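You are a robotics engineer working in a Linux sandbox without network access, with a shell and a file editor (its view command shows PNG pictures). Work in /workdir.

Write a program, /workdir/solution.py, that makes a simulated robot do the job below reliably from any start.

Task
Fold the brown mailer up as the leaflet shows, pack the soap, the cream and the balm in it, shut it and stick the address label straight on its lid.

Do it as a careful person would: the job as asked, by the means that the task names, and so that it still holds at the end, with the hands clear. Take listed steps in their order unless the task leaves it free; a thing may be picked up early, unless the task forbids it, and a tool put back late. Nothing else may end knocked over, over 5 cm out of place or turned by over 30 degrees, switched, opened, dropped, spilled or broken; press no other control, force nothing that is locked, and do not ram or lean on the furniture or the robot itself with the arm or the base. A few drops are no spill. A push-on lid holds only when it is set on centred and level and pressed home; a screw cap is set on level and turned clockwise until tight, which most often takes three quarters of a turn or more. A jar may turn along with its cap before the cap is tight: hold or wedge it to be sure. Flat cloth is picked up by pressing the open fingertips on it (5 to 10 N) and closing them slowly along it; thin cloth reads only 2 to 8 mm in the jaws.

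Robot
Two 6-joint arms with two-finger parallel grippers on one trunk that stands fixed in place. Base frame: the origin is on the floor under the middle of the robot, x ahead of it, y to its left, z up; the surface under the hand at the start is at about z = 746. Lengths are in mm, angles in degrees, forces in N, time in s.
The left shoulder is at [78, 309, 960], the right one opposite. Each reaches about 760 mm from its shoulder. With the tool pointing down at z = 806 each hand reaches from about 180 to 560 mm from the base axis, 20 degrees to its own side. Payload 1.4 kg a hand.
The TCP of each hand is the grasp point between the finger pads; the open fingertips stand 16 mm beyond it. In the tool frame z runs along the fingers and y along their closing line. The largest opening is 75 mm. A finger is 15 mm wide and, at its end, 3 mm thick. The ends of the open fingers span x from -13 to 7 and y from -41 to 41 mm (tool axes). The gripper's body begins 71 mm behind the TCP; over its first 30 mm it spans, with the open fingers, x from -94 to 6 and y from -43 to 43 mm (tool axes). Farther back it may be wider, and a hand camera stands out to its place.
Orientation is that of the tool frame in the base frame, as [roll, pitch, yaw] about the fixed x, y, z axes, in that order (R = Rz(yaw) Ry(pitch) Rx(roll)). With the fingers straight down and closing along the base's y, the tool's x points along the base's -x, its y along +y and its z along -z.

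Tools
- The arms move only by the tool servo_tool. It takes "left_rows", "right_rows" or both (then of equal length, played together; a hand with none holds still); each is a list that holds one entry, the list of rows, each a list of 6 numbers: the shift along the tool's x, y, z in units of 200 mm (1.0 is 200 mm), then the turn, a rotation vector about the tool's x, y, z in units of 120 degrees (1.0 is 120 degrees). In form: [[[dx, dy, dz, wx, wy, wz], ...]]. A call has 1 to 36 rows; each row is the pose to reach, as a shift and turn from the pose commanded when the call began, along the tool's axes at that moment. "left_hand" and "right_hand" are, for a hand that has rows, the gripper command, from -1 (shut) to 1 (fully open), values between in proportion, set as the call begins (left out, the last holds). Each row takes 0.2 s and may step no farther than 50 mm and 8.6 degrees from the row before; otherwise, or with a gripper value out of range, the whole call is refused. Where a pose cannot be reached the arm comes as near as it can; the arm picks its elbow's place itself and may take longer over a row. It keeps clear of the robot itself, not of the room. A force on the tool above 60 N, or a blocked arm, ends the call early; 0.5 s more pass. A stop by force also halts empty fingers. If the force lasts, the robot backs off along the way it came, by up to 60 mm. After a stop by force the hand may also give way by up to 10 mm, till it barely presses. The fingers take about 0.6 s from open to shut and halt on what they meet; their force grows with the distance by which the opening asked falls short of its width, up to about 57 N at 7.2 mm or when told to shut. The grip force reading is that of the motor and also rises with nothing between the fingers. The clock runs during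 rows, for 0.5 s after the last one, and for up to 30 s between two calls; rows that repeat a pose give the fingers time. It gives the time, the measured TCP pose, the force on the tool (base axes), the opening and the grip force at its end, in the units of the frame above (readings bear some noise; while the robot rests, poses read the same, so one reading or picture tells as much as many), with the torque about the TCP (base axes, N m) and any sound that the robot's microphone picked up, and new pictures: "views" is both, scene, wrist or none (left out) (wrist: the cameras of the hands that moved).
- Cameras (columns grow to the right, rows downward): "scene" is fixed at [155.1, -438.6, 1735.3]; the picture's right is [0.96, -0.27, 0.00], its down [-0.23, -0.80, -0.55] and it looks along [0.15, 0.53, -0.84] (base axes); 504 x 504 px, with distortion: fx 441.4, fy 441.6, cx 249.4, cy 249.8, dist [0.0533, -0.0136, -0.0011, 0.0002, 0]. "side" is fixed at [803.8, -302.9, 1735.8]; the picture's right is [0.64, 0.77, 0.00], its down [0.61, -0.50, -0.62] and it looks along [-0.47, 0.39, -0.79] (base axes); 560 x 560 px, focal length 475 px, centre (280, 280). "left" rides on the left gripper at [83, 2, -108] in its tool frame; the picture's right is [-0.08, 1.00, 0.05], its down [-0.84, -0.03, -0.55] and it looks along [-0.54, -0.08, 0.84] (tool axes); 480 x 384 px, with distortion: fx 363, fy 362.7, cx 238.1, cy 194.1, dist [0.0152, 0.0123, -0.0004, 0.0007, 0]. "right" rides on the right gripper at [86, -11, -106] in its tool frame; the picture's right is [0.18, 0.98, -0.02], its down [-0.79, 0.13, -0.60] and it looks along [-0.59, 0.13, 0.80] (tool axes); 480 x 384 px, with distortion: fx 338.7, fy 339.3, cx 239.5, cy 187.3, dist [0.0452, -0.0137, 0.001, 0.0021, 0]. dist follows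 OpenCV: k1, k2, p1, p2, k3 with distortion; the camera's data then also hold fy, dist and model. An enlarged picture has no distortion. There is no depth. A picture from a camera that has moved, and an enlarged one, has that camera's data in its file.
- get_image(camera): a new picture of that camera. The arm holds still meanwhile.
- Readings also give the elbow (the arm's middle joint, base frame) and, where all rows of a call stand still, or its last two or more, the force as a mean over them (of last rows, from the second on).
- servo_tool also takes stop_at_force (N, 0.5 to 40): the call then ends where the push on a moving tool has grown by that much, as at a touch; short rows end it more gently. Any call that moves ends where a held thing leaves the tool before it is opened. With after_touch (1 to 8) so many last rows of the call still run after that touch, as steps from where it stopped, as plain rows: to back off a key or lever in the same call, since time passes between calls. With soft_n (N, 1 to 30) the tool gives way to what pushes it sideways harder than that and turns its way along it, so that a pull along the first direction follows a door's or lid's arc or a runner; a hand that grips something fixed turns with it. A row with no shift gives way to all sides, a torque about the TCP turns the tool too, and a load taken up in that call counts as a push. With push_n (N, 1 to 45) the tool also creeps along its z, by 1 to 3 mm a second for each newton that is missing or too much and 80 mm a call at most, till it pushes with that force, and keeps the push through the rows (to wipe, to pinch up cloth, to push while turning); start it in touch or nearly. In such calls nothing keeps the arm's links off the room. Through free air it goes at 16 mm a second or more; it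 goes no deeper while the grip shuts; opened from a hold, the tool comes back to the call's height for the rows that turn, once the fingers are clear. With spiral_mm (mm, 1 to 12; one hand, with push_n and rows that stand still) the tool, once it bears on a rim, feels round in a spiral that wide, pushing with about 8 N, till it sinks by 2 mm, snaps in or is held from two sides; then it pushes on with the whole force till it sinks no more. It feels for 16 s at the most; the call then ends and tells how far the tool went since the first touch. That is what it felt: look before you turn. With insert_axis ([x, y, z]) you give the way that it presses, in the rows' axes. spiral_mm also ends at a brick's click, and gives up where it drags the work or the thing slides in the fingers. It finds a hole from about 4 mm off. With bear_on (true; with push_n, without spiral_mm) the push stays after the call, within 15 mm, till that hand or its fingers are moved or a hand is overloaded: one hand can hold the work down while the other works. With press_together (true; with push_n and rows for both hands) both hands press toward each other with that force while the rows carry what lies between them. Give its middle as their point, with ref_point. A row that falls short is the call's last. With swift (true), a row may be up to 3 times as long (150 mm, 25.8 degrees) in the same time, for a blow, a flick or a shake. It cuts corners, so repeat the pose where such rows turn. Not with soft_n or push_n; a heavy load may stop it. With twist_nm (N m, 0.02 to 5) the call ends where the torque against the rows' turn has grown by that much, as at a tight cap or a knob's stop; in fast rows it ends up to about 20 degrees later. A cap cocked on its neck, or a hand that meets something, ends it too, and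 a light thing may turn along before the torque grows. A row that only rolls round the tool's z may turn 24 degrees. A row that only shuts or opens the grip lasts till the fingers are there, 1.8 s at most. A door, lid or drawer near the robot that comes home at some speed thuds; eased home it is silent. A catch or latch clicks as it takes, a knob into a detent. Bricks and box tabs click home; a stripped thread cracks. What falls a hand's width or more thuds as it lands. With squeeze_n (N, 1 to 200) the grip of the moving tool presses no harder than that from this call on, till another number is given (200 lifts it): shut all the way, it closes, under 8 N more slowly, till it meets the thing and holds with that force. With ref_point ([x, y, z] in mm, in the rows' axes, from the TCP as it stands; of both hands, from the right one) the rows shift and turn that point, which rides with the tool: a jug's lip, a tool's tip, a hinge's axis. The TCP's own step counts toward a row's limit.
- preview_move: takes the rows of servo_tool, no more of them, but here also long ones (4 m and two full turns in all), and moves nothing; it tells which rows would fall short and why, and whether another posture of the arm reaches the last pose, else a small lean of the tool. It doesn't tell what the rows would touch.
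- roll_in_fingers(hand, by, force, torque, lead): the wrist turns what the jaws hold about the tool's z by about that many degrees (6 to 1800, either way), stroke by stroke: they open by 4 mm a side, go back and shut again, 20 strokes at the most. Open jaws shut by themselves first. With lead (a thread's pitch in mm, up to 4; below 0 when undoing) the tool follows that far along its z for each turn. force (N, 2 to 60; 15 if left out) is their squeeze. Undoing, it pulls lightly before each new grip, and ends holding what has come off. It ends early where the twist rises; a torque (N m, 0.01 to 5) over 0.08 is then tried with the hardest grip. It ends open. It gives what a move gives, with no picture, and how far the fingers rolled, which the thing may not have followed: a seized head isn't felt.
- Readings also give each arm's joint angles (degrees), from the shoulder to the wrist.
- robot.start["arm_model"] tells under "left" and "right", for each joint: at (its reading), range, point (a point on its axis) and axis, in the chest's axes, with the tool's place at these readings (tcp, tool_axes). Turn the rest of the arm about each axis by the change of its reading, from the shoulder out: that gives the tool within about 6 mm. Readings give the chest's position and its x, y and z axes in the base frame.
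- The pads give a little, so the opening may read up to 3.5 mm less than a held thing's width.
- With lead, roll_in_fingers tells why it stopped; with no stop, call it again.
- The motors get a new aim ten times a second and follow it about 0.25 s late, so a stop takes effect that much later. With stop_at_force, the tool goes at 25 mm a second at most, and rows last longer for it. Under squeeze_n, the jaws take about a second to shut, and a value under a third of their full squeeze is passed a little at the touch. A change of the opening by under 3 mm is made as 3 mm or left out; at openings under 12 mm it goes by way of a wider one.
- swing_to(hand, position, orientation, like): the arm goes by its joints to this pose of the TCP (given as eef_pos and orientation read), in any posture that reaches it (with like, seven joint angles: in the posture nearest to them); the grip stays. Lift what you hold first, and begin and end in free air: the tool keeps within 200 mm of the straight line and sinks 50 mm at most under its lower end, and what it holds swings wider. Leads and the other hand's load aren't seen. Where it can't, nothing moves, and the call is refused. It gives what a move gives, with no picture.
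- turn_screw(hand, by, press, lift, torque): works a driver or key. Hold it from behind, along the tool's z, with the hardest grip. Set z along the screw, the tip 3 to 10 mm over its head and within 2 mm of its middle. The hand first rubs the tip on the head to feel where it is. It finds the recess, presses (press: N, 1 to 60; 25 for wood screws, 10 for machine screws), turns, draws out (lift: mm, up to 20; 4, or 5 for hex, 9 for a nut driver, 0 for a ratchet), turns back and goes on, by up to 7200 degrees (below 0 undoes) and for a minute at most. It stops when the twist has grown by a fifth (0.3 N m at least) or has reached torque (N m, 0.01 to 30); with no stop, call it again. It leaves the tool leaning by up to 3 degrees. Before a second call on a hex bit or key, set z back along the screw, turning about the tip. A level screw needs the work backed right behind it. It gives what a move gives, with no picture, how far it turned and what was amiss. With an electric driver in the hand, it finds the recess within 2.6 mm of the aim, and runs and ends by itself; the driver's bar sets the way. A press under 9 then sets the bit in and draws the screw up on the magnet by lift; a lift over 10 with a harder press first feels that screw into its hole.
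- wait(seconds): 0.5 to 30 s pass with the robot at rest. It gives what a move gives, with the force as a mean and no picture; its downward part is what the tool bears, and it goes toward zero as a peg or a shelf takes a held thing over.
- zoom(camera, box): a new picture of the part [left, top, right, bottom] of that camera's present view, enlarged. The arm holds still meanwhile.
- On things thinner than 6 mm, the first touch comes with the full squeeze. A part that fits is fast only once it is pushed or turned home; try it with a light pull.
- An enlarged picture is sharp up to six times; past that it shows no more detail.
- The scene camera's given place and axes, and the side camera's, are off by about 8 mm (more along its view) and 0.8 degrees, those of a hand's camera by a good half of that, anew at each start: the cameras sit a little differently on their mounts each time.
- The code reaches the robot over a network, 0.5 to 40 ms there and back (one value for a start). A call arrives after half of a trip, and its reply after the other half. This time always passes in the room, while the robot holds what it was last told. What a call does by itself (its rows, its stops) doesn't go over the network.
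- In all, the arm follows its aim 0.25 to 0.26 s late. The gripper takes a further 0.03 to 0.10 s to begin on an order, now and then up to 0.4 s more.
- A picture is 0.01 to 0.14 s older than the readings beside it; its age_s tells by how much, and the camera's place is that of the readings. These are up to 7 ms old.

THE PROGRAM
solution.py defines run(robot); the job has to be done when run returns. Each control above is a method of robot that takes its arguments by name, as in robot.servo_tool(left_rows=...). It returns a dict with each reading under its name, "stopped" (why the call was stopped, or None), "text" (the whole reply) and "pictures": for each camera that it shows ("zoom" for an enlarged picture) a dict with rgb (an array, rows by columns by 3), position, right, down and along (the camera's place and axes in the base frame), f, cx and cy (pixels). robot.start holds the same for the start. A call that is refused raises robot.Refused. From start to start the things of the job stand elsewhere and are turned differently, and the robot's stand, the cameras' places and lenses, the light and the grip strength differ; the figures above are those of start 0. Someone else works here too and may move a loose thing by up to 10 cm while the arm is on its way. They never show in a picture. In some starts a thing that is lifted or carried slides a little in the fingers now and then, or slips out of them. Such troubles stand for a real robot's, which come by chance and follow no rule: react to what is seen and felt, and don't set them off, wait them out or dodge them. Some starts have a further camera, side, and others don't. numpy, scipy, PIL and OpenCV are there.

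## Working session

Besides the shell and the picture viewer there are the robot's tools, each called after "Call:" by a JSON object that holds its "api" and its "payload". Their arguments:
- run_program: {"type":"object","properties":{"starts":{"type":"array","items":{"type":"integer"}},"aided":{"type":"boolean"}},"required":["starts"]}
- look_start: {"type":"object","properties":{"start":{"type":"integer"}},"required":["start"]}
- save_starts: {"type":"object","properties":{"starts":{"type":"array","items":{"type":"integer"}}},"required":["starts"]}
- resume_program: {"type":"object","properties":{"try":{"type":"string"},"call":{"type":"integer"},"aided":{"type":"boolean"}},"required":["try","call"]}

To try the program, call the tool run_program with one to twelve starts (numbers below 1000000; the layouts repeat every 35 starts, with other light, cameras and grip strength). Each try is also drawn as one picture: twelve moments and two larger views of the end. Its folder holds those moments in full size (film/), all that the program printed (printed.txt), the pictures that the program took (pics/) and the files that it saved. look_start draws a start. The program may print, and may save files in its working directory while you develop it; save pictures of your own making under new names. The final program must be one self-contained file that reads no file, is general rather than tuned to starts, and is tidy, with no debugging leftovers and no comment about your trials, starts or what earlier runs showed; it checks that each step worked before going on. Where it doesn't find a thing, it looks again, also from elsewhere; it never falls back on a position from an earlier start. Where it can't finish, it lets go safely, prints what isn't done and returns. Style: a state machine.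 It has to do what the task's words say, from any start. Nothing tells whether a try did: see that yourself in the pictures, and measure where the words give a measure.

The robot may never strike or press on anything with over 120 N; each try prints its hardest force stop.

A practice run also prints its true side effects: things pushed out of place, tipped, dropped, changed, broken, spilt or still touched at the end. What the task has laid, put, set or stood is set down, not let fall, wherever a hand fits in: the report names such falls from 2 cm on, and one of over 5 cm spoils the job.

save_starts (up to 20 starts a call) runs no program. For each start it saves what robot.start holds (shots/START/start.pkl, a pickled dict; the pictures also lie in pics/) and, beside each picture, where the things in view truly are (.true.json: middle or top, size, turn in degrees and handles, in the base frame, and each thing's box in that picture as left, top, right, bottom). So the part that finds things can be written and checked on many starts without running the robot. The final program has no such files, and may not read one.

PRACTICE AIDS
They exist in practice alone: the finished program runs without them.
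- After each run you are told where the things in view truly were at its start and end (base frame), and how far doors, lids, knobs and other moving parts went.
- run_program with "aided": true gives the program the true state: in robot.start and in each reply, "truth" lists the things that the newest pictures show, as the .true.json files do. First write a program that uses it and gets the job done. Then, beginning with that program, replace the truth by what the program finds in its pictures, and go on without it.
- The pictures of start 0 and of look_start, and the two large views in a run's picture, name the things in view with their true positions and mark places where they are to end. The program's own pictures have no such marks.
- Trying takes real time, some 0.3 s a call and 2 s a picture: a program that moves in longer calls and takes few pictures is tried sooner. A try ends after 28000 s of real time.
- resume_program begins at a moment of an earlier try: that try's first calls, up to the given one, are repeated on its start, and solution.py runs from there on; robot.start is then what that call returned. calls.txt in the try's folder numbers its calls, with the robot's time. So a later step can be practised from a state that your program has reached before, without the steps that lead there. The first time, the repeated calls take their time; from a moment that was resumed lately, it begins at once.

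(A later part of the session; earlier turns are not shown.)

Call:
{"api": "resume_program", "payload": {"try": "072_start117", "call": 229, "aided": true}}

```text
start 117: the program ran to its end; ended at 562 s after 96 calls; force stops 1, the hardest at 88 N; side effects: none; picture: runs/074_start117/film.png
truly, at the start (base frame, mm): brown mailer middle [456.0, -34.0, 748.0], turned -69.0 degrees; soap middle [529.0, 409.0, 762.0], turned 45.0 degrees; brown mailer inside top [459.0, -32.0, 749.0], turned -69.0 degrees; cream middle [531.0, 306.0, 761.0], turned 13.0 degrees; balm middle [562.0, 228.0, 762.0], turned 23.0 degrees; address label middle [506.0, -427.0, 822.0], turned -80.0 degrees; brown mailer front wall middle [374.0, -65.0, 748.0], turned to 0.0 degrees (shut 90.0, open 0.0); brown mailer right front ear middle [417.0, -176.0, 748.0], turned to -0.0 degrees (shut 90.0, open 0.0); brown mailer left front ear middle [332.0, 48.0, 748.0], turned to -0.0 degrees (shut 90.0, open 0.0); brown mailer right outer wall middle [501.0, -155.0, 748.0], turned to -0.0 degrees (shut 90.0, open 0.0); brown mailer right wall top middle [514.0, -188.0, 748.0], turned to 0.0 degrees (shut 90.0, open 0.0); brown mailer left outer wall middle [410.0, 88.0, 748.0], turned to -0.0 degrees (shut 90.0, open 0.0); brown mailer right inner wall middle [526.0, -220.0, 748.0], turned to 0.0 degrees (shut 90.0, open 0.0); brown mailer back wall middle [538.0, -3.0, 748.0], turned to -0.0 degrees (shut 90.0, open 0.0); brown mailer left wall top middle [397.0, 121.0, 748.0], turned to 0.0 degrees (shut 90.0, open 0.0); brown mailer right back ear middle [579.0, -115.0, 748.0], turned to 0.0 degrees (shut 90.0, open 0.0)
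truly, at the end (base frame, mm): brown mailer middle [408.0, -22.0, 748.0], turned -91.0 degrees; soap middle [529.0, 409.0, 762.0], turned 45.0 degrees; brown mailer inside top [412.0, -22.0, 749.0], turned -91.0 degrees; cream middle [531.0, 306.0, 761.0], turned 13.0 degrees; balm middle [562.0, 228.0, 762.0], turned 23.0 degrees; address label middle [506.0, -427.0, 822.0], turned -80.0 degrees; brown mailer left wall top middle [410.0, 73.0, 811.0], turned to 92.6 degrees (shut 90.0, open 0.0); brown mailer left inner wall middle [410.0, 69.0, 780.0], turned to 86.7 degrees (shut 90.0, open 0.0); brown mailer left outer wall middle [410.0, 76.0, 780.0], turned to 89.6 degrees (shut 90.0, open 0.0); brown mailer left back ear middle [442.0, 72.0, 779.0], turned to 89.5 degrees (shut 90.0, open 0.0); brown mailer left front ear middle [378.0, 73.0, 778.0], turned to 89.5 degrees (shut 90.0, open 0.0); brown mailer left lid wing middle [469.0, 87.0, 866.0], turned to 1.2 degrees (shut 90.0, open 0.0); brown mailer lid middle [468.0, -23.0, 866.0], turned to 0.4 degrees (shut 90.0, open 0.0); brown mailer back wall middle [466.0, -23.0, 780.0], turned to 88.3 degrees (shut 90.0, open 0.0); brown mailer front wall middle [351.0, -21.0, 779.0], turned to 89.3 degrees (shut 90.0, open 0.0); brown mailer tuck flap middle [469.0, -23.0, 949.0], turned to -0.0 degrees (shut 90.0, open 0.0)
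truly, parts that move: brown mailer front wall turns from 90 (shut) to 0 (open) degrees: 0 at the start, 0 to 89.8 on the way, 89.3 at the end; brown mailer right front ear turns from 90 (shut) to 0 (open) degrees: -0 at the start, -8.9 to 160 on the way, 89.5 at the end; brown mailer left front ear turns from 90 (shut) to 0 (open) degrees: -0 at the start, -0 to 96.5 on the way, 89.5 at the end; brown mailer right outer wall turns from 90 (shut) to 0 (open) degrees: -0 at the start, -0 to 90.5 on the way, 89.5 at the end; brown mailer right wall top turns from 90 (shut) to 0 (open) degrees: 0 at the start, 0 to 98.5 on the way, 71.3 at the end; brown mailer left outer wall turns from 90 (shut) to 0 (open) degrees: -0 at the start, -0 to 90.5 on the way, 89.6 at the end; brown mailer right inner wall turns from 90 (shut) to 0 (open) degrees: 0 at the start, 0 to 109.2 on the way, 102.8 at the end; brown mailer back wall turns from 90 (shut) to 0 (open) degrees: -0 at the start, -0 to 88.3 on the way, 88.3 at the end
roll right: a move of the right hand ended early
roll right: the side wall is not in the fingers
```

```bash
cd /workdir && tools/nn 074_start117 'CHECKPOINT roll' 400 170 | grep " look\|==\|FAIL\|lost\|sought\|shear\|shut \|!!\|Trace\|wall "
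```

```text
229 == roll left 
237 look [-0.2 0.2 0.9] 87%/3 back 88(99) 2s
243 shut l at [27. 89.4 31.] err [-1. -5.9 9.3] F [-2.9 2.5 4.4] w 18.4 Lback ear=92 Lfront ear=93 Linner=80 Ltop=85 box[437, -75, 748] yaw3
244 sheared l at [27. 92.7 32.5] err [-1. -0.2 5.7] F [0.4 -3.8 4.2] w 12.8 Lback ear=90 Lfront ear=90 Linner=102 Ltop=72
246 shut l at [27.9 94.1 31.5] err [-0.1 -1.2 9.8] F [-5. 5.4 5.2] w 9.0 Linner=105 Ltop=76 box[439, -75, 748] yaw3
249 !! {'heard': 'click, click'}
250 shut l at [26.2 94.8 13.8] err [-1.8 -0.5 -7.8] F [-0.3 -0.1 0.1] w 8.5 Linner=86 Ltop=94 box[438, -75, 748] yaw3
256 == swap 
261 look [3.5 -0.4 -0.1] 87%/3 Louter 91(99) Ltop 90(99) Linner 90(99) LfrontE 90(99) LbackE 90(99) 1s
261 == ear right back box[395, -18, 748] yaw0
269 look [-0. 0.6 0.1] 87%/3 RbackE 95(26) 1s
269 == ear right front 
277 look [-0.4 0.7 -0.3] 86%/3 RfrontE 94(33) 1s
277 == flap right 
289 look [1.4 -1.4 0.4] 83%/3 Router 37(99) Rtop 36(51) 2s
289 == roll right 
295 shut r at [28.4 -88. 31.3] err [0.4 7.3 5.4] F [-1.5 -1.5 2.3] w 18.5 Rback ear=89 Rfront ear=89 Rinner=75 Rtop=90 box[397, -18, 749] yaw2
296 sheared r at [27.5 -91.7 31.1] err [-0.5 1.2 0.] F [2. 3.6 -1.8] w 13.8 Rinner=97 Rtop=75 box[397, -19, 748] yaw1
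298 shut r at [28.6 -89.8 31.6] err [0.6 5.5 5.6] F [-3.7 -4. 4.9] w 13.4 Rinner=100 Rtop=72 box[398, -18, 749] yaw2
299 sheared r at [27. -94. 31.5] err [-1. -1.1 0.4] F [2.8 5.8 0.5] w 10.7 Rinner=108 Rtop=70 box[397, -21, 748] yaw1
302 !! {'stopped': 'stopped in row 2 (right hand): the force on the tool passed its limit at 88 N (the readings are from after the stop); the commanded pose is now the me
303 FAILURE a move of the right hand ended early ['state_roll', 'roll_flap', 'grip', 'play']
317 == roll right Rinner=103 box[408, -22, 748] yaw-1
321 look [12.5 -2.8 -1.5] 86%/3 Router 91(93) Rtop 59(25) Rinner 112(30) RfrontE 74(2) RbackE 85(2) 4s
323 FAILURE the side wall is not in the fingers ['state_roll', 'steady', 'take_side']
325 wall 363 cpu 19
```

```bash
cd /workdir && cat > tools/calls.py <<'E'
"""calls.py RUN first last hand: tip, goal, opening, force per call"""
import sys; sys.path.insert(0,'/workdir/tools')
from data import *
L=load(sys.argv[1]); a,b=int(sys.argv[2]),int(sys.argv[3]); P=[e for e in L if e['n']>=a][0]['place']
for e in L:
    DEV['truth']=e['reply'].get('truth'); t=tr()
    if a<=e['n']<=b and 'left_eef_pos' in e['reply']:
        print(e['n'],e['tool'][:5],*['%s at %s goal %s w %.1f g %.0f F %s %s'%(h[0],apply(inv(P)@e['pose'][h],TIP).round().astype(int),apply(inv(P)@e['goal'][h],TIP).round().astype(int),e['q'][h][2],e['reply'][h+'_grip_force'],np.round(e['reply'][h+'_contact_force']).astype(int),lean_of(inv(P)@e['pose'][h])) for h in sys.argv[4:]],t[5:],e['reply'].get('heard',''),(e['reply']['stopped'] or '')[:70])
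E
python3 tools/calls.py 074_start117 299 306 right; python3 tools/calls.py 074_start117 246 251 left;  python3 tools/calls.py 074_start117 322 323 left; python3 tools/show.py 074_start117 -c 2 -s 500 -n 304 305
```

```text
299 servo r at [ 27 -94  31] goal [ 28 -93  31] w 10.7 g 57 F [2 6 3] -174/48/179 Rinner=108 Rtop=70 box[397, -21, 748] yaw1 tilt0  
300 servo r at [ 30 -95  30] goal [ 28 -95  22] w 10.0 g 7 F [-4 -3  4] -180/49/-180 box[398, -20, 748] yaw2 tilt0  
301 servo r at [ 25 -96  19] goal [ 28 -95  18] w 10.4 g 9 F [-6 -1 25] 180/48/-179   
302 servo r at [ 27 -92  21] goal [ 28 -95  18] w 23.5 g 0 F [ 0 -1  0] -179/49/-179 Rinner=103 box[401, -21, 749] yaw2 tilt1  stopped in row 2 (right hand): the force on the tool passed its limit 
303 swing r at [ 26 -92  21] goal [ 26 -91  21] w 23.5 g 0 F [ 0 -1  0] -179/49/-179 box[400, -20, 748] yaw2 tilt0  
306 servo r at [ 27 -91  22] goal [ 26 -91  21] w 23.5 g 0 F [1 0 1] -179/49/-179 box[405, -18, 754] yaw1 tilt3  
246 servo l at [28 94 32] goal [28 95 22] w 9.0 g 56 F [-2  0  4] 179/44/180 Linner=105 Ltop=76 box[439, -75, 748] yaw3 tilt0  
247 servo l at [28 94 31] goal [28 95 18] w 8.7 g 40 F [-3  4  6] 179/44/180   
248 servo l at [24 98 23] goal [28 95 14] w 8.7 g 40 F [-4  3 28] -180/44/179   
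249 servo l at [26 96 13] goal [28 95 14] w 25.7 g 0 F [-2  4  1] -180/44/179 Linner=85 Ltop=95 box[438, -75, 748] yaw3 tilt0 click, click 
250 servo l at [26 95 14] goal [28 95 22] w 8.5 g 57 F [0 0 0] -180/44/179 Linner=86  
251 servo l at [25 95 12] goal [28 95 18] w 8.5 g 58 F [ 1 -1  5] -180/44/179   
322 servo l at [14 80 78] goal [-12  95  42] w 36.0 g 0 F [0 0 2] 177/52/-176   
323 servo l at [14 80 78] goal [-12  95  42] w 0.0 g 43 F [0 1 0] 177/52/-176   
/workdir/runs/074_start117 2
```

View /workdir/view/a.png

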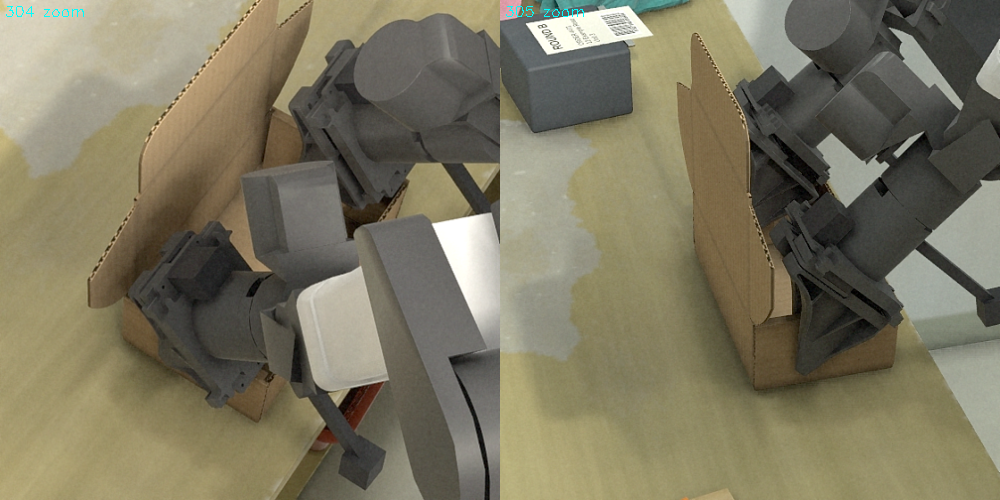

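```bash
cd /workdir && python3 - <<'E'
import sys,re; sys.path.insert(0,'tools')
from data import *
for r in sorted(glob.glob('runs/0[4-7]*')):
    if not os.path.exists(r+'/log.pkl'): continue
    ns=[(int(m[1]),m[2]) for m in re.finditer(r'\[(\d+) \d+s\] press ([lr]) at',open(r+'/notes.txt').read())]
    if not ns: continue
    L={e['n']:e['reply'] for e in load(r[5:])}
    for n,h in ns[:4]:
        h=dict(l='left',r='right')[h]
        print(r[5:],n,[(L[k][h+'_grip_width'],round(L[k][h+'_grip_force']),round(L[k][h+'_contact_force'][2]),L[k].get('heard','')[:5]) for k in range(n-2,n+2) if k in L and h+'_grip_width' in L[k]])
L={e['n']:e['reply'] for e in load('074_start117')}
print([l for l in L[247]['text'].split('\n') if not re.match('(left|right|chest|clock|truth)',l)][:4])
E
```

```text
046_start31 175 [(20.3, 2, 2, ''), (13.3, 5, 1, ''), (13.7, 6, 8, ''), (9.8, 21, 15, '')]
046_start31 176 [(13.3, 5, 1, ''), (13.7, 6, 8, ''), (9.8, 21, 15, ''), (9.8, 21, 24, '')]
046_start31 177 [(13.7, 6, 8, ''), (9.8, 21, 15, ''), (9.8, 21, 24, ''), (9.8, 21, 31, '')]
046_start31 178 [(9.8, 21, 15, ''), (9.8, 21, 24, ''), (9.8, 21, 31, ''), (9.0, 17, 1, '')]
048_start31 169 [(21.8, 16, 9, ''), (21.1, 8, 1, ''), (21.4, 8, 12, ''), (21.8, 11, 18, '')]
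048_start31 170 [(21.1, 8, 1, ''), (21.4, 8, 12, ''), (21.8, 11, 18, ''), (22.2, 15, 25, '')]
048_start31 171 [(21.4, 8, 12, ''), (21.8, 11, 18, ''), (22.2, 15, 25, ''), (22.2, 14, 5, '')]
049_start31 170 [(8.6, 55, 2, ''), (9.0, 12, 2, ''), (9.4, 10, 13, 'click'), (9.4, 9, 22, '')]
049_start31 171 [(9.0, 12, 2, ''), (9.4, 10, 13, 'click'), (9.4, 9, 22, ''), (8.6, 55, 2, '')]
049_start31 194 [(17.9, 46, 3, ''), (18.3, 14, 1, ''), (19.1, 11, 17, ''), (21.8, 11, 19, '')]
049_start31 195 [(18.3, 14, 1, ''), (19.1, 11, 17, ''), (21.8, 11, 19, ''), (8.6, 50, 2, '')]
066_start31 212 [(0.0, 43, 7, ''), (0.0, 42, 8, ''), (0.0, 42, 17, ''), (23.8, 0, -1, '')]
066_start31 216 [(0.0, 42, 0, ''), (0.0, 42, 0, ''), (0.0, 42, 22, ''), (23.8, 0, 0, '')]
066_start31 220 [(0.0, 42, -1, ''), (0.0, 42, 0, ''), (0.0, 42, 29, ''), (23.8, 0, 3, '')]
066_start31 224 [(0.0, 42, 0, ''), (0.0, 43, 0, ''), (0.0, 43, 27, ''), (23.8, 0, 0, '')]
068_start113 255 [(2.2, 50, 1, ''), (2.6, 13, 0, ''), (2.6, 10, 16, ''), (23.7, 0, 0, '')]
068_start113 259 [(2.2, 50, -1, ''), (2.6, 13, -1, ''), (2.9, 10, 20, ''), (23.7, 0, 1, '')]
068_start113 263 [(2.2, 50, 0, ''), (2.6, 13, 1, ''), (2.6, 10, 24, ''), (23.7, 0, 1, '')]
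068_start113 267 [(2.2, 50, -1, ''), (2.6, 13, -1, ''), (2.9, 10, 24, ''), (23.7, 0, 2, '')]
072_start105 239 [(8.4, 57, 5, ''), (9.0, 13, 5, ''), (9.3, 10, 16, 'click'), (8.4, 57, -4, '')]
072_start105 302 [(8.4, 57, 1, ''), (9.0, 12, 2, ''), (9.3, 10, 21, 'click'), (8.7, 57, 0, '')]
072_start117 282 [(8.5, 57, 3, ''), (9.2, 13, 3, ''), (9.2, 13, 18, ''), (24.1, 0, 2, '')]
072_start117 286 [(8.5, 57, 0, ''), (9.2, 12, 0, ''), (9.2, 12, 24, ''), (24.1, 0, 0, '')]
072_start117 290 [(8.5, 57, 1, ''), (9.2, 12, 0, ''), (9.2, 12, 28, ''), (24.0, 0, 2, '')]
072_start117 294 [(8.7, 57, 0, ''), (9.2, 12, 1, ''), (9.2, 12, 26, ''), (24.1, 0, 1, '')]
072_start133 317 [(2.0, 57, 0, ''), (2.6, 13, 0, ''), (2.9, 11, 16, ''), (23.8, 0, 0, '')]
072_start133 321 [(2.0, 57, -2, ''), (2.6, 12, -2, ''), (2.9, 11, 23, ''), (23.8, 0, -2, '')]
072_start133 325 [(2.0, 57, -2, ''), (2.6, 13, -1, ''), (2.9, 10, 27, ''), (23.8, 0, 1, '')]
072_start133 329 [(2.0, 57, 0, ''), (2.6, 12, 1, ''), (2.9, 10, 31, ''), (23.8, 0, 3, '')]
074_start117 248 [(9.0, 56, 4, ''), (8.7, 40, 6, ''), (8.7, 40, 28, ''), (25.7, 0, 1, 'click')]
074_start117 301 [(10.7, 57, 3, ''), (10.0, 7, 4, ''), (10.4, 9, 25, ''), (23.5, 0, 0, '')]
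[]
```

```bash
cd /workdir && sed -n '/def rows/,/def view/p' src/c_rig.py; sed -n '/def goal/,/def eye/p' src/c_rig.py; python3 - <<'E'
import sys,re; sys.path.insert(0,'tools')
from data import *
for r in sorted(glob.glob('runs/0[3-7]*')):
    if not os.path.exists(r+'/log.pkl') or "'stopped'" not in open(r+'/notes.txt').read(): continue
    L=[e for e in load(r[5:]) if 'left_eef_pos' in e['reply']]
    for i,e in enumerate(L):
        s=e['reply']['stopped']
        if s and i and (m:=re.search(r'\((\w+) hand',s)):
            o=other(m[1]); f=lambda e:'%s/%d'%((e['pose'][o]-e['goal'][o])[:3,3].round().astype(int),e['reply'][o+'_contact_force'][2])
            print(r[5:],e['n'],s[s.index(':')+2:][:28],'other:',f(L[i-1]),f(e),f(L[min(i+2,len(L)-1)]),'end',f(L[-1]))
E
```

```text
    def rows(self, path, pushes):
        """Rows for true tool poses, led so that the soft joints overcome their friction and exert the pushes."""
        aims = [self.aim]
        for pose, push in zip(path, pushes):
            q = self.joints(pose, self.way[0])
            if -25 < self.chain.margin(q) < 1 or q[2] < -50:
                q = self.joints(self.relaxed(pose, 1), self.way[0])
            if self.chain.margin(q) < -3:
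                raise Failure(f"the {self.hand} hand cannot reach its next pose")
            way = np.clip(self.way + (q - self.wanted) / 0.12, -1, 1)
            q[0] += BACKLASH * (way[0] - self.way[0])
            self.wanted, self.way = q, way
            self.push = np.array(push, float)
            lead = FRICTION * way + self.lead(q, self.push)
            aim = self.chain.links(np.clip(q + lead, self.chain.low + 1, self.chain.high - 1))[0]
            step = gap(aims[-1], aim)
            excess = max(np.linalg.norm(step[:3]) / 49.5, np.linalg.norm(step[3:]) / 8.5)
            aims.append(aim if excess <= 1 else blend(aims[-1], aim, 1 / excess))
        back, self.aim = inv(aims.pop(0)), aims[-1]
        return [[float(v) for v in np.r_[d[:3, 3] / 200, logrot(d[:3, :3]) / 120]] for d in (back @ a for a in aims)]

    def restart(self):
        self.aim, self.wanted, self.way = self.chain.links(self.q)[0], self.q, np.zeros(6)
        self.push = np.zeros(3)

    def view(self, picture):
    def goal(self):
        return self.true_pose(self.wanted, self.way[0])

    def eye(self, errors=None):
044_start31 178 the held thing left the tool other: [-5 -6 -3]/8 [-2 -5  0]/0 [-2 -5  0]/0 end [-2 -5  0]/0
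046_start31 179 the arm was blocked; the com other: [-4 -4 -1]/6 [ 1 -2  3]/0 [ 0 -2  2]/0 end [ 0 -2  2]/0
052_start31 272 the held thing left the tool other: [-1  1 -3]/0 [-1  1 -3]/0 [-1  1 -3]/0 end [-1  1 -3]/0
053_start31 280 the held thing left the tool other: [0 3 0]/-1 [0 3 0]/0 [0 3 0]/0 end [0 3 0]/0
053_start31 288 the held thing left the tool other: [0 3 0]/0 [0 3 0]/0 [0 3 0]/0 end [0 3 0]/0
054_start31 289 the held thing left the tool other: [ 0  1 -1]/0 [-1  0 -1]/-1 [-1  0 -1]/0 end [ 0  0 -1]/0
066_start117 126 the force on the tool passed other: [ 1 -1  3]/1 [ 1 -1  3]/0 [ 1 -1  3]/0 end [ 1 -1  3]/0
068_start133 286 the held thing left the tool other: [ 0 -4 -4]/11 [-1 -2 -2]/0 [ 0 -2 -2]/0 end [ 4 -7 10]/-1
072_start105 465 the held thing left the tool other: [ 0 -1  4]/1 [ 2 -1  4]/0 [1 0 0]/0 end [ 9 -1  7]/2
074_start117 302 the force on the tool passed other: [ 1 -1  0]/7 [ 4 -3  2]/0 [10  0 12]/-5 end [ 24 -15  34]/0
```

```bash
cd /workdir && python3 - <<'E'
import sys; sys.path.insert(0,'tools')
from ed import *
between('c_rig','''            if "left the tool" in stopped:''','''            if stopped or any(''','''            for h in (h for h in HANDS if stopped and h not in paths):
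                # A stop commands both hands to where they are, so the idle one has to take up its push again.
                goal, push = self.arms[h].goal, self.arms[h].push
                self.arms[h].restart()
                if push.any():
                    self.call("servo_tool", **{h + "_rows": [self.arms[h].rows([goal] * 3, [push] * 3)]})
            if "left the tool" in stopped:
                # Card that springs away from the fingers counts as lost; whoever carries checks the grip.
                row = re.search(r"row (\\d+)", stopped)
                first = min(first + int(row[1]), part.stop) - 1 if row else part.stop - 1
                continue
''')
sub('c_rig','''            stopped = reply["stopped"] or ""
''','''            stopped = reply["stopped"] or ""
            for h in paths if stopped else ():
                self.arms[h].restart()
''')
between('i_sides','''        for force in (14, 18, 22''','''        if "click" not in''','''        for attempt in range(9):
            self.rig.play({hand: [astride(lean, 9, palm + 8, 0)] * 5}, {hand: 0}, squeeze_n=200)
            st(self, "shut", hand)  # TRACE
            if arm.opening < 6:
                raise Failure(f"the {hand} wall is not in the fingers")
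            if arm.opening > 9.8 + 0.3 * attempt:
                # The tabs scrape on the bottom: rolling the shut hand outward lifts the inner wall.
                self.rig.line(hand, [astride(lean, 14, palm + 12, 9)] * 3)
                st(self, "sheared", hand)  # TRACE
            elif self.rig.heard.count("click") < 2:
                # The tabs stand on the bottom: with a slack grip the palm presses them into their slots.
                self.rig.grip(hand, 0, squeeze_n=9)
                self.shove(hand, [astride(lean, 9, palm + k, 0) for k in (0, 0, 0, 0, 9, 9, 9)],
                           [-min(12 + 2 * attempt, 24) * k * EZ for k in (1, 1, 1, 1, 0, 0, 0)], 30)
                st(self, "press", hand)  # TRACE
            if self.rig.heard.count("click") > 1:
                break
            self.rig.grip(hand, 26, squeeze_n=200)
''')
E
python3 tools/build.py exp/job.py runs/074_start117/ck_289.pkl
```

```text
(no output)
```

Call:
{"api": "resume_program", "payload": {"try": "074_start117", "call": 289, "aided": true}}

```text
start 117: the program ran to its end; ended at 951 s after 236 calls; force stops 0; side effects: order cream broken; picture: runs/075_start117/film.png
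truly, at the start (base frame, mm): brown mailer middle [456.0, -34.0, 748.0], turned -69.0 degrees; soap middle [529.0, 409.0, 762.0], turned 45.0 degrees; brown mailer inside top [459.0, -32.0, 749.0], turned -69.0 degrees; cream middle [531.0, 306.0, 761.0], turned 13.0 degrees; balm middle [562.0, 228.0, 762.0], turned 23.0 degrees; address label middle [506.0, -427.0, 822.0], turned -80.0 degrees; brown mailer front wall middle [374.0, -65.0, 748.0], turned to 0.0 degrees (shut 90.0, open 0.0); brown mailer right front ear middle [417.0, -176.0, 748.0], turned to -0.0 degrees (shut 90.0, open 0.0); brown mailer left front ear middle [332.0, 48.0, 748.0], turned to -0.0 degrees (shut 90.0, open 0.0); brown mailer right outer wall middle [501.0, -155.0, 748.0], turned to -0.0 degrees (shut 90.0, open 0.0); brown mailer right wall top middle [514.0, -188.0, 748.0], turned to 0.0 degrees (shut 90.0, open 0.0); brown mailer left outer wall middle [410.0, 88.0, 748.0], turned to -0.0 degrees (shut 90.0, open 0.0); brown mailer right inner wall middle [526.0, -220.0, 748.0], turned to 0.0 degrees (shut 90.0, open 0.0); brown mailer back wall middle [538.0, -3.0, 748.0], turned to -0.0 degrees (shut 90.0, open 0.0); brown mailer left wall top middle [397.0, 121.0, 748.0], turned to 0.0 degrees (shut 90.0, open 0.0); brown mailer right back ear middle [579.0, -115.0, 748.0], turned to 0.0 degrees (shut 90.0, open 0.0)
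truly, at the end (base frame, mm): brown mailer middle [388.0, 38.0, 748.0], turned -90.0 degrees; soap middle [382.0, 40.0, 777.0], turned -90.0 degrees; brown mailer inside top [392.0, 38.0, 749.0], turned -90.0 degrees; cream middle [405.0, 39.0, 758.0], turned -90.0 degrees; balm middle [367.0, 38.0, 759.0], turned -90.0 degrees; address label middle [392.0, 36.0, 810.0], turned -91.0 degrees; label feeder middle [532.0, -423.0, 784.0], turned -80.0 degrees; teal t-shirt middle [445.0, -668.0, 783.0], its own corners (two of the hem, then the upper outer ends) [[446.0, -747.0, 748.0], [434.0, -674.0, 748.0], [537.0, -617.0, 747.0], [364.0, -723.0, 747.0]], the middle of its top edge [456.0, -584.0, 751.0], 19% lying open; brown mailer left wall top middle [389.0, 133.0, 811.0], turned to 91.8 degrees (shut 90.0, open 0.0); brown mailer left front ear middle [357.0, 133.0, 778.0], turned to 89.5 degrees (shut 90.0, open 0.0); brown mailer left outer wall middle [389.0, 136.0, 780.0], turned to 89.6 degrees (shut 90.0, open 0.0); brown mailer left inner wall middle [389.0, 129.0, 780.0], turned to 87.6 degrees (shut 90.0, open 0.0); brown mailer left lid wing middle [390.0, 125.0, 785.0], turned to 90.4 degrees (shut 90.0, open 0.0); order board middle [555.0, 323.0, 749.0], turned 10.0 degrees; brown mailer left back ear middle [420.0, 133.0, 778.0], turned to 89.5 degrees (shut 90.0, open 0.0); right drawer of the table middle [515.0, -370.0, 651.0], slid to 0.0 (shut 0.0, open 310.0)
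truly, parts that move: brown mailer front wall turns from 90 (shut) to 0 (open) degrees: 0 at the start, 0 to 90.9 on the way, 89.4 at the end; brown mailer right front ear turns from 90 (shut) to 0 (open) degrees: -0 at the start, -8.9 to 160 on the way, 89.5 at the end; brown mailer left front ear turns from 90 (shut) to 0 (open) degrees: -0 at the start, -0 to 96.5 on the way, 89.5 at the end; brown mailer right outer wall turns from 90 (shut) to 0 (open) degrees: -0 at the start, -0 to 90.5 on the way, 89.6 at the end; brown mailer right wall top turns from 90 (shut) to 0 (open) degrees: 0 at the start, 0 to 98.8 on the way, 80.4 at the end; brown mailer left outer wall turns from 90 (shut) to 0 (open) degrees: -0 at the start, -0 to 90.5 on the way, 89.6 at the end; brown mailer right inner wall turns from 90 (shut) to 0 (open) degrees: 0 at the start, 0 to 110.8 on the way, 98.8 at the end; brown mailer back wall turns from 90 (shut) to 0 (open) degrees: -0 at the start, -0 to 91.2 on the way, 91 at the end
The mailer is packed, shut and labelled.
```

```bash
cd /workdir && tools/nn 075_start117 'CHECKPOINT roll' 400 170 | grep " look\|==\|FAIL\|lost\|sought\|shear\|shut \|press\|!!\|Trace\|wall "
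```

```text
289 == roll right 
295 shut r at [29. -88.5 32.5] err [1. 6.8 6.5] F [-1.9 -1. 2.5] w 17.9 Rback ear=89 Rfront ear=89 Rinner=77 Rtop=88 box[398, -18, 748] yaw2
296 sheared r at [28.5 -91. 32.1] err [0.5 1.8 1.1] F [2. 4. -1.8] w 13.4 Rinner=98 Rtop=74
298 shut r at [30.7 -89.8 33.7] err [2.7 5.5 7.7] F [-4.1 -4.3 5.2] w 12.8 Rinner=101 Rtop=72
299 sheared r at [30.3 -93.4 34.8] err [2.3 -0.5 3.7] F [3.1 7.8 3.7] w 10.5 Rinner=110 Rtop=69 box[400, -20, 749] yaw1 tilt1
301 shut r at [32.2 -90.2 34.3] err [4.2 5.1 8.3] F [-3.3 -4.6 5.7] w 12.8 Rinner=100 Rtop=72 box[399, -18, 748] yaw2
302 sheared r at [30.7 -94.3 35.6] err [2.7 -1.4 4.5] F [3.8 7.8 2.2] w 10.4 Rinner=111 Rtop=69 box[399, -21, 749] yaw1 tilt1
304 shut r at [31.8 -90.9 34.2] err [3.8 4.4 8.2] F [-2.8 -4.6 4.9] w 13.8 Rinner=98 Rtop=73 box[399, -20, 748] yaw1
305 sheared r at [29.1 -96.2 33.8] err [1.1 -3.3 2.8] F [3.4 6.2 2.2] w 10.5 Rinner=109 Rtop=70 box[397, -22, 748] yaw1
307 shut r at [28.8 -95.2 31.6] err [0.8 0.1 5.7] F [-3.9 -4. 5.5] w 9.5 
309 press r at [30.8 -96.8 31.7] err [2.8 -1.5 4.7] F [-2.5 -3.1 1.4] w 9.9 
311 shut r at [29.7 -93.8 30.5] err [1.7 1.5 4.6] F [-2.8 -2.5 1.4] w 8.5 Rinner=105 Rtop=76 box[398, -21, 748] yaw1
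313 !! {'heard': 'click, click'}
313 press r at [31.2 -96.1 30.4] err [3.2 -0.8 3.4] F [-1. 0.1 -1.9] w 9.4 Rinner=100 Rtop=81
319 == turn back=89 front=89
329 look [2.7 -0.3 0.3] 82%/3 Router 91(99) Rtop 90(99) Rinner 89(99) RbackE 90(99) 1s
329 == pack cream box[390, -14, 748] yaw41
333 !! {'heard': 'crack'}
342 look [0.3 -0.4 -0.1] 82%/3 OFF [0.6 -2.3 0.1] 1s
342 == pack balm 
355 look [-3.7 -1.4 1.4] 82%/3 1s
355 == pack soap 
376 look [-0.2 -0.2 0.] 82%/3 1s
376 == face 
384 look [4.7 -1.1 -0.1] 85%/3 1s
384 == wing left box[394, -24, 748] yaw1
395 look [-0.3 -0.5 -0.3] 86%/3 Lwing 52(73) 2s
406 look [0.9 -0.9 -0.6] 83%/3 Lwing 89(38) 2s
406 == wing right 
419 look [1.1 -0.9 -0.] 85%/3 1s
430 look [-0.5 0.2 -0.2] 84%/3 Rwing 51(59) 2s
441 look [1.2 1.4 0.5] 87%/3 Rwing 90(45) 1s
441 == tuck back=91
452 look [1.2 1. 0.6] 83%/3 tuck 43(71) 1s
452 == lid lid=1
458 left the wall l at [-21.4 155. 97.5] err [4. -1.8 5.5] F [0.7 -1.9 0.1] w 23.6 Ltop=92
475 pressed r at [-47.5 -0.3 60.5] err [-4.2 -0.3 -4.6] F [-1.7 -0.1 4.6] w 47.1 box[391, 38, 748] yaw0 lid=92 tuck flap=88
476 pressed r at [-48.2 -1.8 57.4] err [-5. -1.8 -4.2] F [-2.4 -0.9 11.5] w 47.3 
485 look [0.5 -0.6 -0.9] 83%/3 lid 91(92) tuck 84(26) 2s
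485 == label 
521 look [-2.3 -0.6 -0.7] 74%/3 1s
525 wall 817 cpu 27
```

View /workdir/runs/075_start117/film.png

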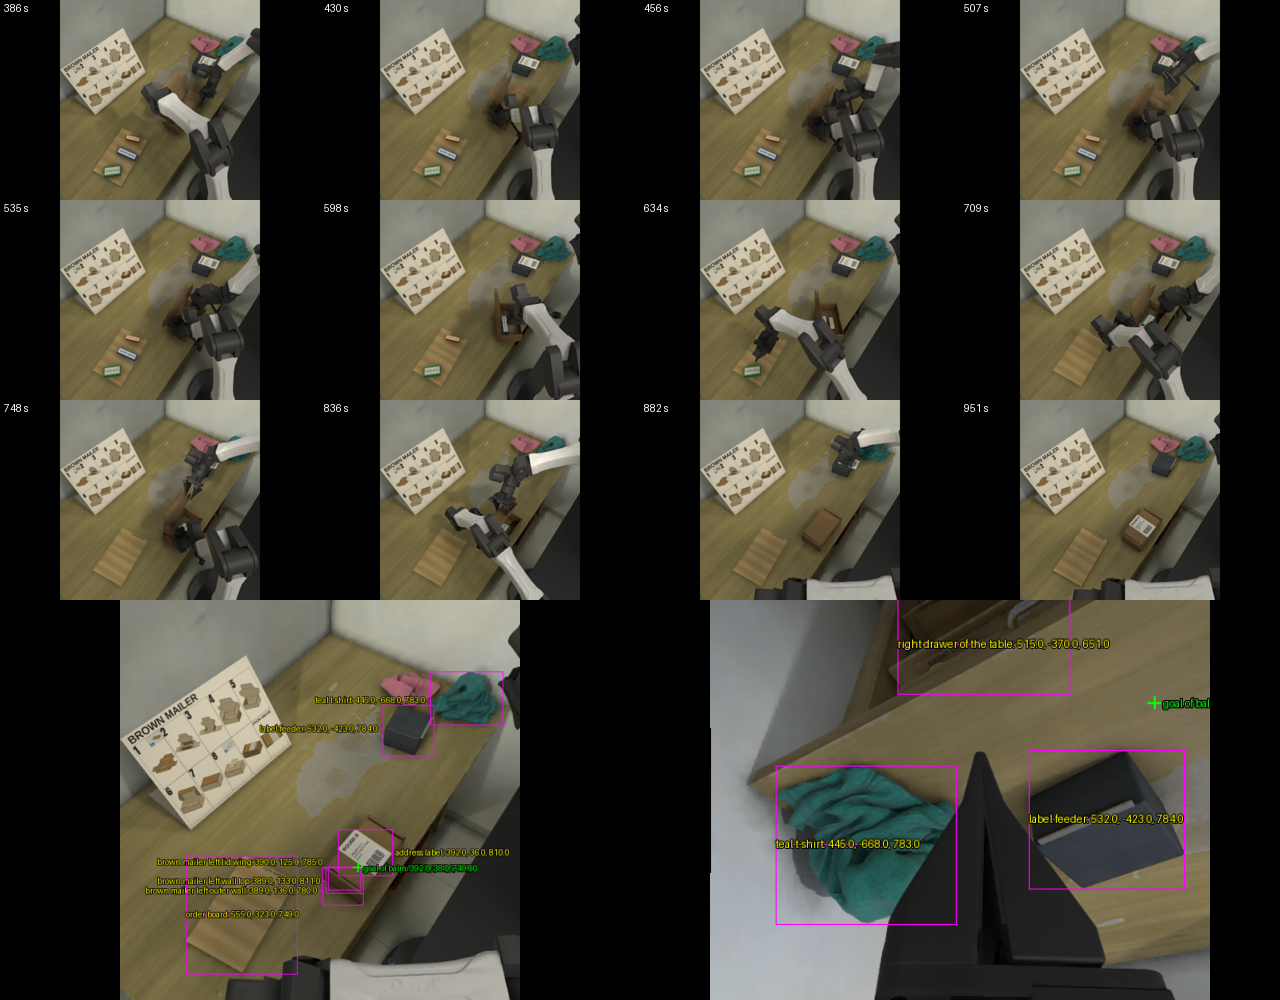

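```bash
cd /workdir && python3 - <<'E'
import sys,re; sys.path.insert(0,'tools')
from data import *
for r in sorted(glob.glob('runs/0[5-7]*')):
    if not os.path.exists(r+'/log.pkl'): continue
    ns=[(int(m[1]),m[2]) for m in re.finditer(r'\[(\d+) \d+s\] gripped (cream|balm|soap)',open(r+'/notes.txt').read())]
    if not ns: continue
    L={e['n']:e['reply'] for e in load(r[5:])}; h='left'
    for n,c in ns: print(r[5:],c,n,[(L[k][h+'_grip_width'],round(L[k][h+'_grip_force']),round(L[k][h+'_contact_force'][2]),L[k].get('heard','')[:5]) for k in range(n-1,n+4) if k in L and h+'_grip_width' in L[k]])
E
tools/nn 075_start117 'CHECKPOINT pack cream' 8 200
```

```text
063_start31 cream 221 [(49.5, 0, 0, ''), (30.8, 13, 1, ''), (30.8, 13, -1, ''), (30.8, 14, 1, ''), (30.8, 13, 18, '')]
063_start31 balm 229 [(41.0, 0, 0, ''), (22.6, 12, 1, ''), (22.6, 12, -1, ''), (22.6, 12, 1, ''), (23.0, 12, 10, '')]
063_start31 soap 237 [(62.8, 0, 0, ''), (45.2, 11, 0, ''), (45.2, 11, -1, ''), (45.2, 11, 1, ''), (45.2, 11, 6, '')]
064_start31 cream 224 [(49.5, 0, 0, ''), (30.8, 14, 2, ''), (30.8, 13, -1, ''), (30.8, 13, 2, ''), (31.2, 12, 3, '')]
064_start31 balm 232 [(41.0, 0, -1, ''), (22.6, 11, 0, ''), (22.6, 12, -1, ''), (22.6, 12, 1, ''), (22.6, 11, 5, '')]
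064_start31 soap 240 [(62.8, 0, 0, ''), (45.2, 8, 2, ''), (45.2, 8, -2, ''), (45.2, 8, 0, ''), (45.2, 8, 3, '')]
072_start105 cream 323 [(45.6, 0, 2, ''), (28.2, 9, 0, ''), (28.2, 9, -2, ''), (28.2, 8, 0, ''), (28.2, 8, 4, '')]
072_start105 balm 337 [(40.6, 0, 1, ''), (21.7, 13, 0, ''), (21.7, 13, -3, ''), (21.7, 12, 1, ''), (21.7, 13, 2, '')]
072_start105 soap 355 [(63.5, 0, 0, ''), (44.6, 11, 0, ''), (44.6, 11, -2, ''), (44.6, 11, 1, ''), (44.6, 11, 4, '')]
075_start117 cream 333 [(48.3, 0, 0, ''), (26.2, 8, 1, 'crack'), (26.2, 7, -2, ''), (26.2, 8, 2, ''), (26.2, 7, 6, '')]
075_start117 balm 346 [(42.2, 0, 0, ''), (22.3, 7, 1, ''), (22.3, 8, -1, ''), (22.3, 7, -1, ''), (22.3, 7, 2, '')]
075_start117 soap 367 [(62.2, 0, -2, ''), (44.5, 12, -1, ''), (44.5, 11, -1, ''), (44.4, 11, 0, ''), (44.4, 11, 5, '')]
329 == pack cream box[390, -14, 748] yaw41
331 found cream [528.4 287.9] err [-2.5 -0.7 0.8 0.5] [-0. -1.5]
333 !! {'heard': 'crack'}
333 gripped cream l at [317.7 150.4 11.7] err [2. 0.1 -0.3] F [1. -0.1 0.6] w 26.2 
333 [531.0, 307.0, 761.0] 13.0 0 [752.0, 769.0]
335 above l at [-0.8 1.2 96.5] err [-2.1 1.2 -2.5] F [0.5 -0.1 2.2] w 26.2 
335 [388.0, -14.0, 845.0] -49.0 8 [834.0, 856.0]
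336 down l at [13.3 1.5 11.] err [-0.7 1.5 2.] F [-0.2 1. 6.] w 26.2 
```

```bash
cd /workdir && cat > exp/squeeze.py <<'E'
def main(robot):
    job=revive(Job,robot); arm=job.arms['left']; plain=job.rig.grip
    class Stop_(Exception): pass
    def grip(hand,width,rows=3,**o):
        if o.get('squeeze_n')!=GENTLE: return plain(hand,width,rows,**o)
        w0=arm.opening; R=lambda:'%.1f/%.0f%s'%(arm.opening,DEV['log'][-1]['reply']['left_grip_force'],DEV['log'][-1]['reply'].get('heard',''))
        out=[]
        for i in range(5): plain(hand,0,1,squeeze_n=6); out.append(R())
        plain(hand,0,3,squeeze_n=10); out.append(R()); note('course',w0,*out)
        for f,n in ((4,14),(7,14),(10,7)):
            out=[]
            for i in range(7):
                plain(hand,w0-i,3,squeeze_n=200); plain(hand,0,n,squeeze_n=f); out.append(R())
            note('squeeze',f,*out)
        plain(hand,w0,3,squeeze_n=200); job.lift_off(hand,50); raise Stop_()
    job.rig.grip=grip
    for name in ('cream','balm'):
        job.find_cartons([name],job.around(job.obstacles[name],260))
        try: job.pick(name)
        except Stop_: pass
E
python3 tools/build.py exp/squeeze.py runs/075_start117/ck_329.pkl
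```

```text
(no output)
```

Call:
{"api": "resume_program", "payload": {"try": "075_start117", "call": 329}}

```text
start 117: the program ran to its end; ended at 846 s after 108 calls; force stops 0; side effects: order cream broken; order balm broken; picture: runs/076_start117/film.png
truly, at the start (base frame, mm): brown mailer middle [456.0, -34.0, 748.0], turned -69.0 degrees; soap middle [529.0, 409.0, 762.0], turned 45.0 degrees; brown mailer inside top [459.0, -32.0, 749.0], turned -69.0 degrees; cream middle [531.0, 306.0, 761.0], turned 13.0 degrees; balm middle [562.0, 228.0, 762.0], turned 23.0 degrees; address label middle [506.0, -427.0, 822.0], turned -80.0 degrees; brown mailer front wall middle [374.0, -65.0, 748.0], turned to 0.0 degrees (shut 90.0, open 0.0); brown mailer right front ear middle [417.0, -176.0, 748.0], turned to -0.0 degrees (shut 90.0, open 0.0); brown mailer left front ear middle [332.0, 48.0, 748.0], turned to -0.0 degrees (shut 90.0, open 0.0); brown mailer right outer wall middle [501.0, -155.0, 748.0], turned to -0.0 degrees (shut 90.0, open 0.0); brown mailer right wall top middle [514.0, -188.0, 748.0], turned to 0.0 degrees (shut 90.0, open 0.0); brown mailer left outer wall middle [410.0, 88.0, 748.0], turned to -0.0 degrees (shut 90.0, open 0.0); brown mailer right inner wall middle [526.0, -220.0, 748.0], turned to 0.0 degrees (shut 90.0, open 0.0); brown mailer back wall middle [538.0, -3.0, 748.0], turned to -0.0 degrees (shut 90.0, open 0.0); brown mailer left wall top middle [397.0, 121.0, 748.0], turned to 0.0 degrees (shut 90.0, open 0.0); brown mailer right back ear middle [579.0, -115.0, 748.0], turned to 0.0 degrees (shut 90.0, open 0.0)
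truly, at the end (base frame, mm): brown mailer middle [390.0, -14.0, 748.0], turned -49.0 degrees; soap middle [529.0, 409.0, 762.0], turned 45.0 degrees; brown mailer inside top [393.0, -12.0, 749.0], turned -49.0 degrees; cream middle [531.0, 308.0, 761.0], turned 13.0 degrees; balm middle [561.0, 230.0, 762.0], turned 24.0 degrees; address label middle [506.0, -427.0, 822.0], turned -80.0 degrees; order board middle [555.0, 323.0, 749.0], turned 10.0 degrees; brown mailer left lid wing middle [361.0, 107.0, 866.0], turned to 1.2 degrees (shut 90.0, open 0.0); brown mailer lid middle [434.0, 24.0, 866.0], turned to 0.6 degrees (shut 90.0, open 0.0); brown mailer back wall middle [433.0, 23.0, 780.0], turned to 89.1 degrees (shut 90.0, open 0.0); brown mailer left back ear middle [352.0, 79.0, 778.0], turned to 89.5 degrees (shut 90.0, open 0.0); brown mailer tuck flap middle [434.0, 24.0, 949.0], turned to -0.0 degrees (shut 90.0, open 0.0); brown mailer left wall top middle [328.0, 58.0, 811.0], turned to 93.4 degrees (shut 90.0, open 0.0); brown mailer left outer wall middle [326.0, 60.0, 780.0], turned to 89.6 degrees (shut 90.0, open 0.0); brown mailer right lid wing middle [506.0, -60.0, 866.0], turned to 0.0 degrees (shut 90.0, open 0.0); brown mailer right wall top middle [453.0, -86.0, 812.0], turned to 80.6 degrees (shut 90.0, open 0.0)
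truly, parts that move: brown mailer front wall turns from 90 (shut) to 0 (open) degrees: 0 at the start, 0 to 89.3 on the way, 89.2 at the end; brown mailer right front ear turns from 90 (shut) to 0 (open) degrees: -0 at the start, -0 to 94.9 on the way, 89.5 at the end; brown mailer left front ear turns from 90 (shut) to 0 (open) degrees: -0 at the start, -0 to 89.6 on the way, 89.5 at the end; brown mailer right outer wall turns from 90 (shut) to 0 (open) degrees: -0 at the start, -0 to 90.4 on the way, 89.6 at the end; brown mailer right wall top turns from 90 (shut) to 0 (open) degrees: 0 at the start, 0 to 98.8 on the way, 80.6 at the end; brown mailer left outer wall turns from 90 (shut) to 0 (open) degrees: -0 at the start, -0 to 90 on the way, 89.6 at the end; brown mailer right inner wall turns from 90 (shut) to 0 (open) degrees: 0 at the start, 0 to 110.8 on the way, 98.7 at the end; brown mailer back wall turns from 90 (shut) to 0 (open) degrees: -0 at the start, -0 to 89.1 on the way, 89.1 at the end
```

```bash
cd /workdir && grep "course\|squeeze\|Trace" runs/076_start117/notes.txt | cut -c1-300
```

```text
[338 584s] course 49.00 28.6/6 28.6/6 28.6/6 28.6/6 28.6/6 26.4/7crack
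[352 626s] squeeze 4 26.4/6 25.8/7 26.5/4 26.4/3 25.7/7 26.4/4 26.2/4
[366 670s] squeeze 7 25.5/8 25.7/6 24.8/8 19.2/5 19.2/6 18.9/6 18.9/6
[380 705s] squeeze 10 18.4/11 18.4/12 18.5/8 18.4/12 18.4/11 18.5/8 18.4/11
[392 723s] course 42.20 21.6/9 21.6/8 21.6/8 21.6/9 21.6/9 21.6/8
[406 765s] squeeze 4 22.1/3 21.8/8 22.1/3 21.9/4 18.7/4crack 17.5/6 16.8/4
[420 808s] squeeze 7 16.7/10 16.5/11 16.7/7 16.7/6 16.3/5 16.0/5 16.0/6
[434 842s] squeeze 10 15.3/10 15.5/7 15.3/11 15.1/13 15.5/8 15.3/10 15.1/14
```

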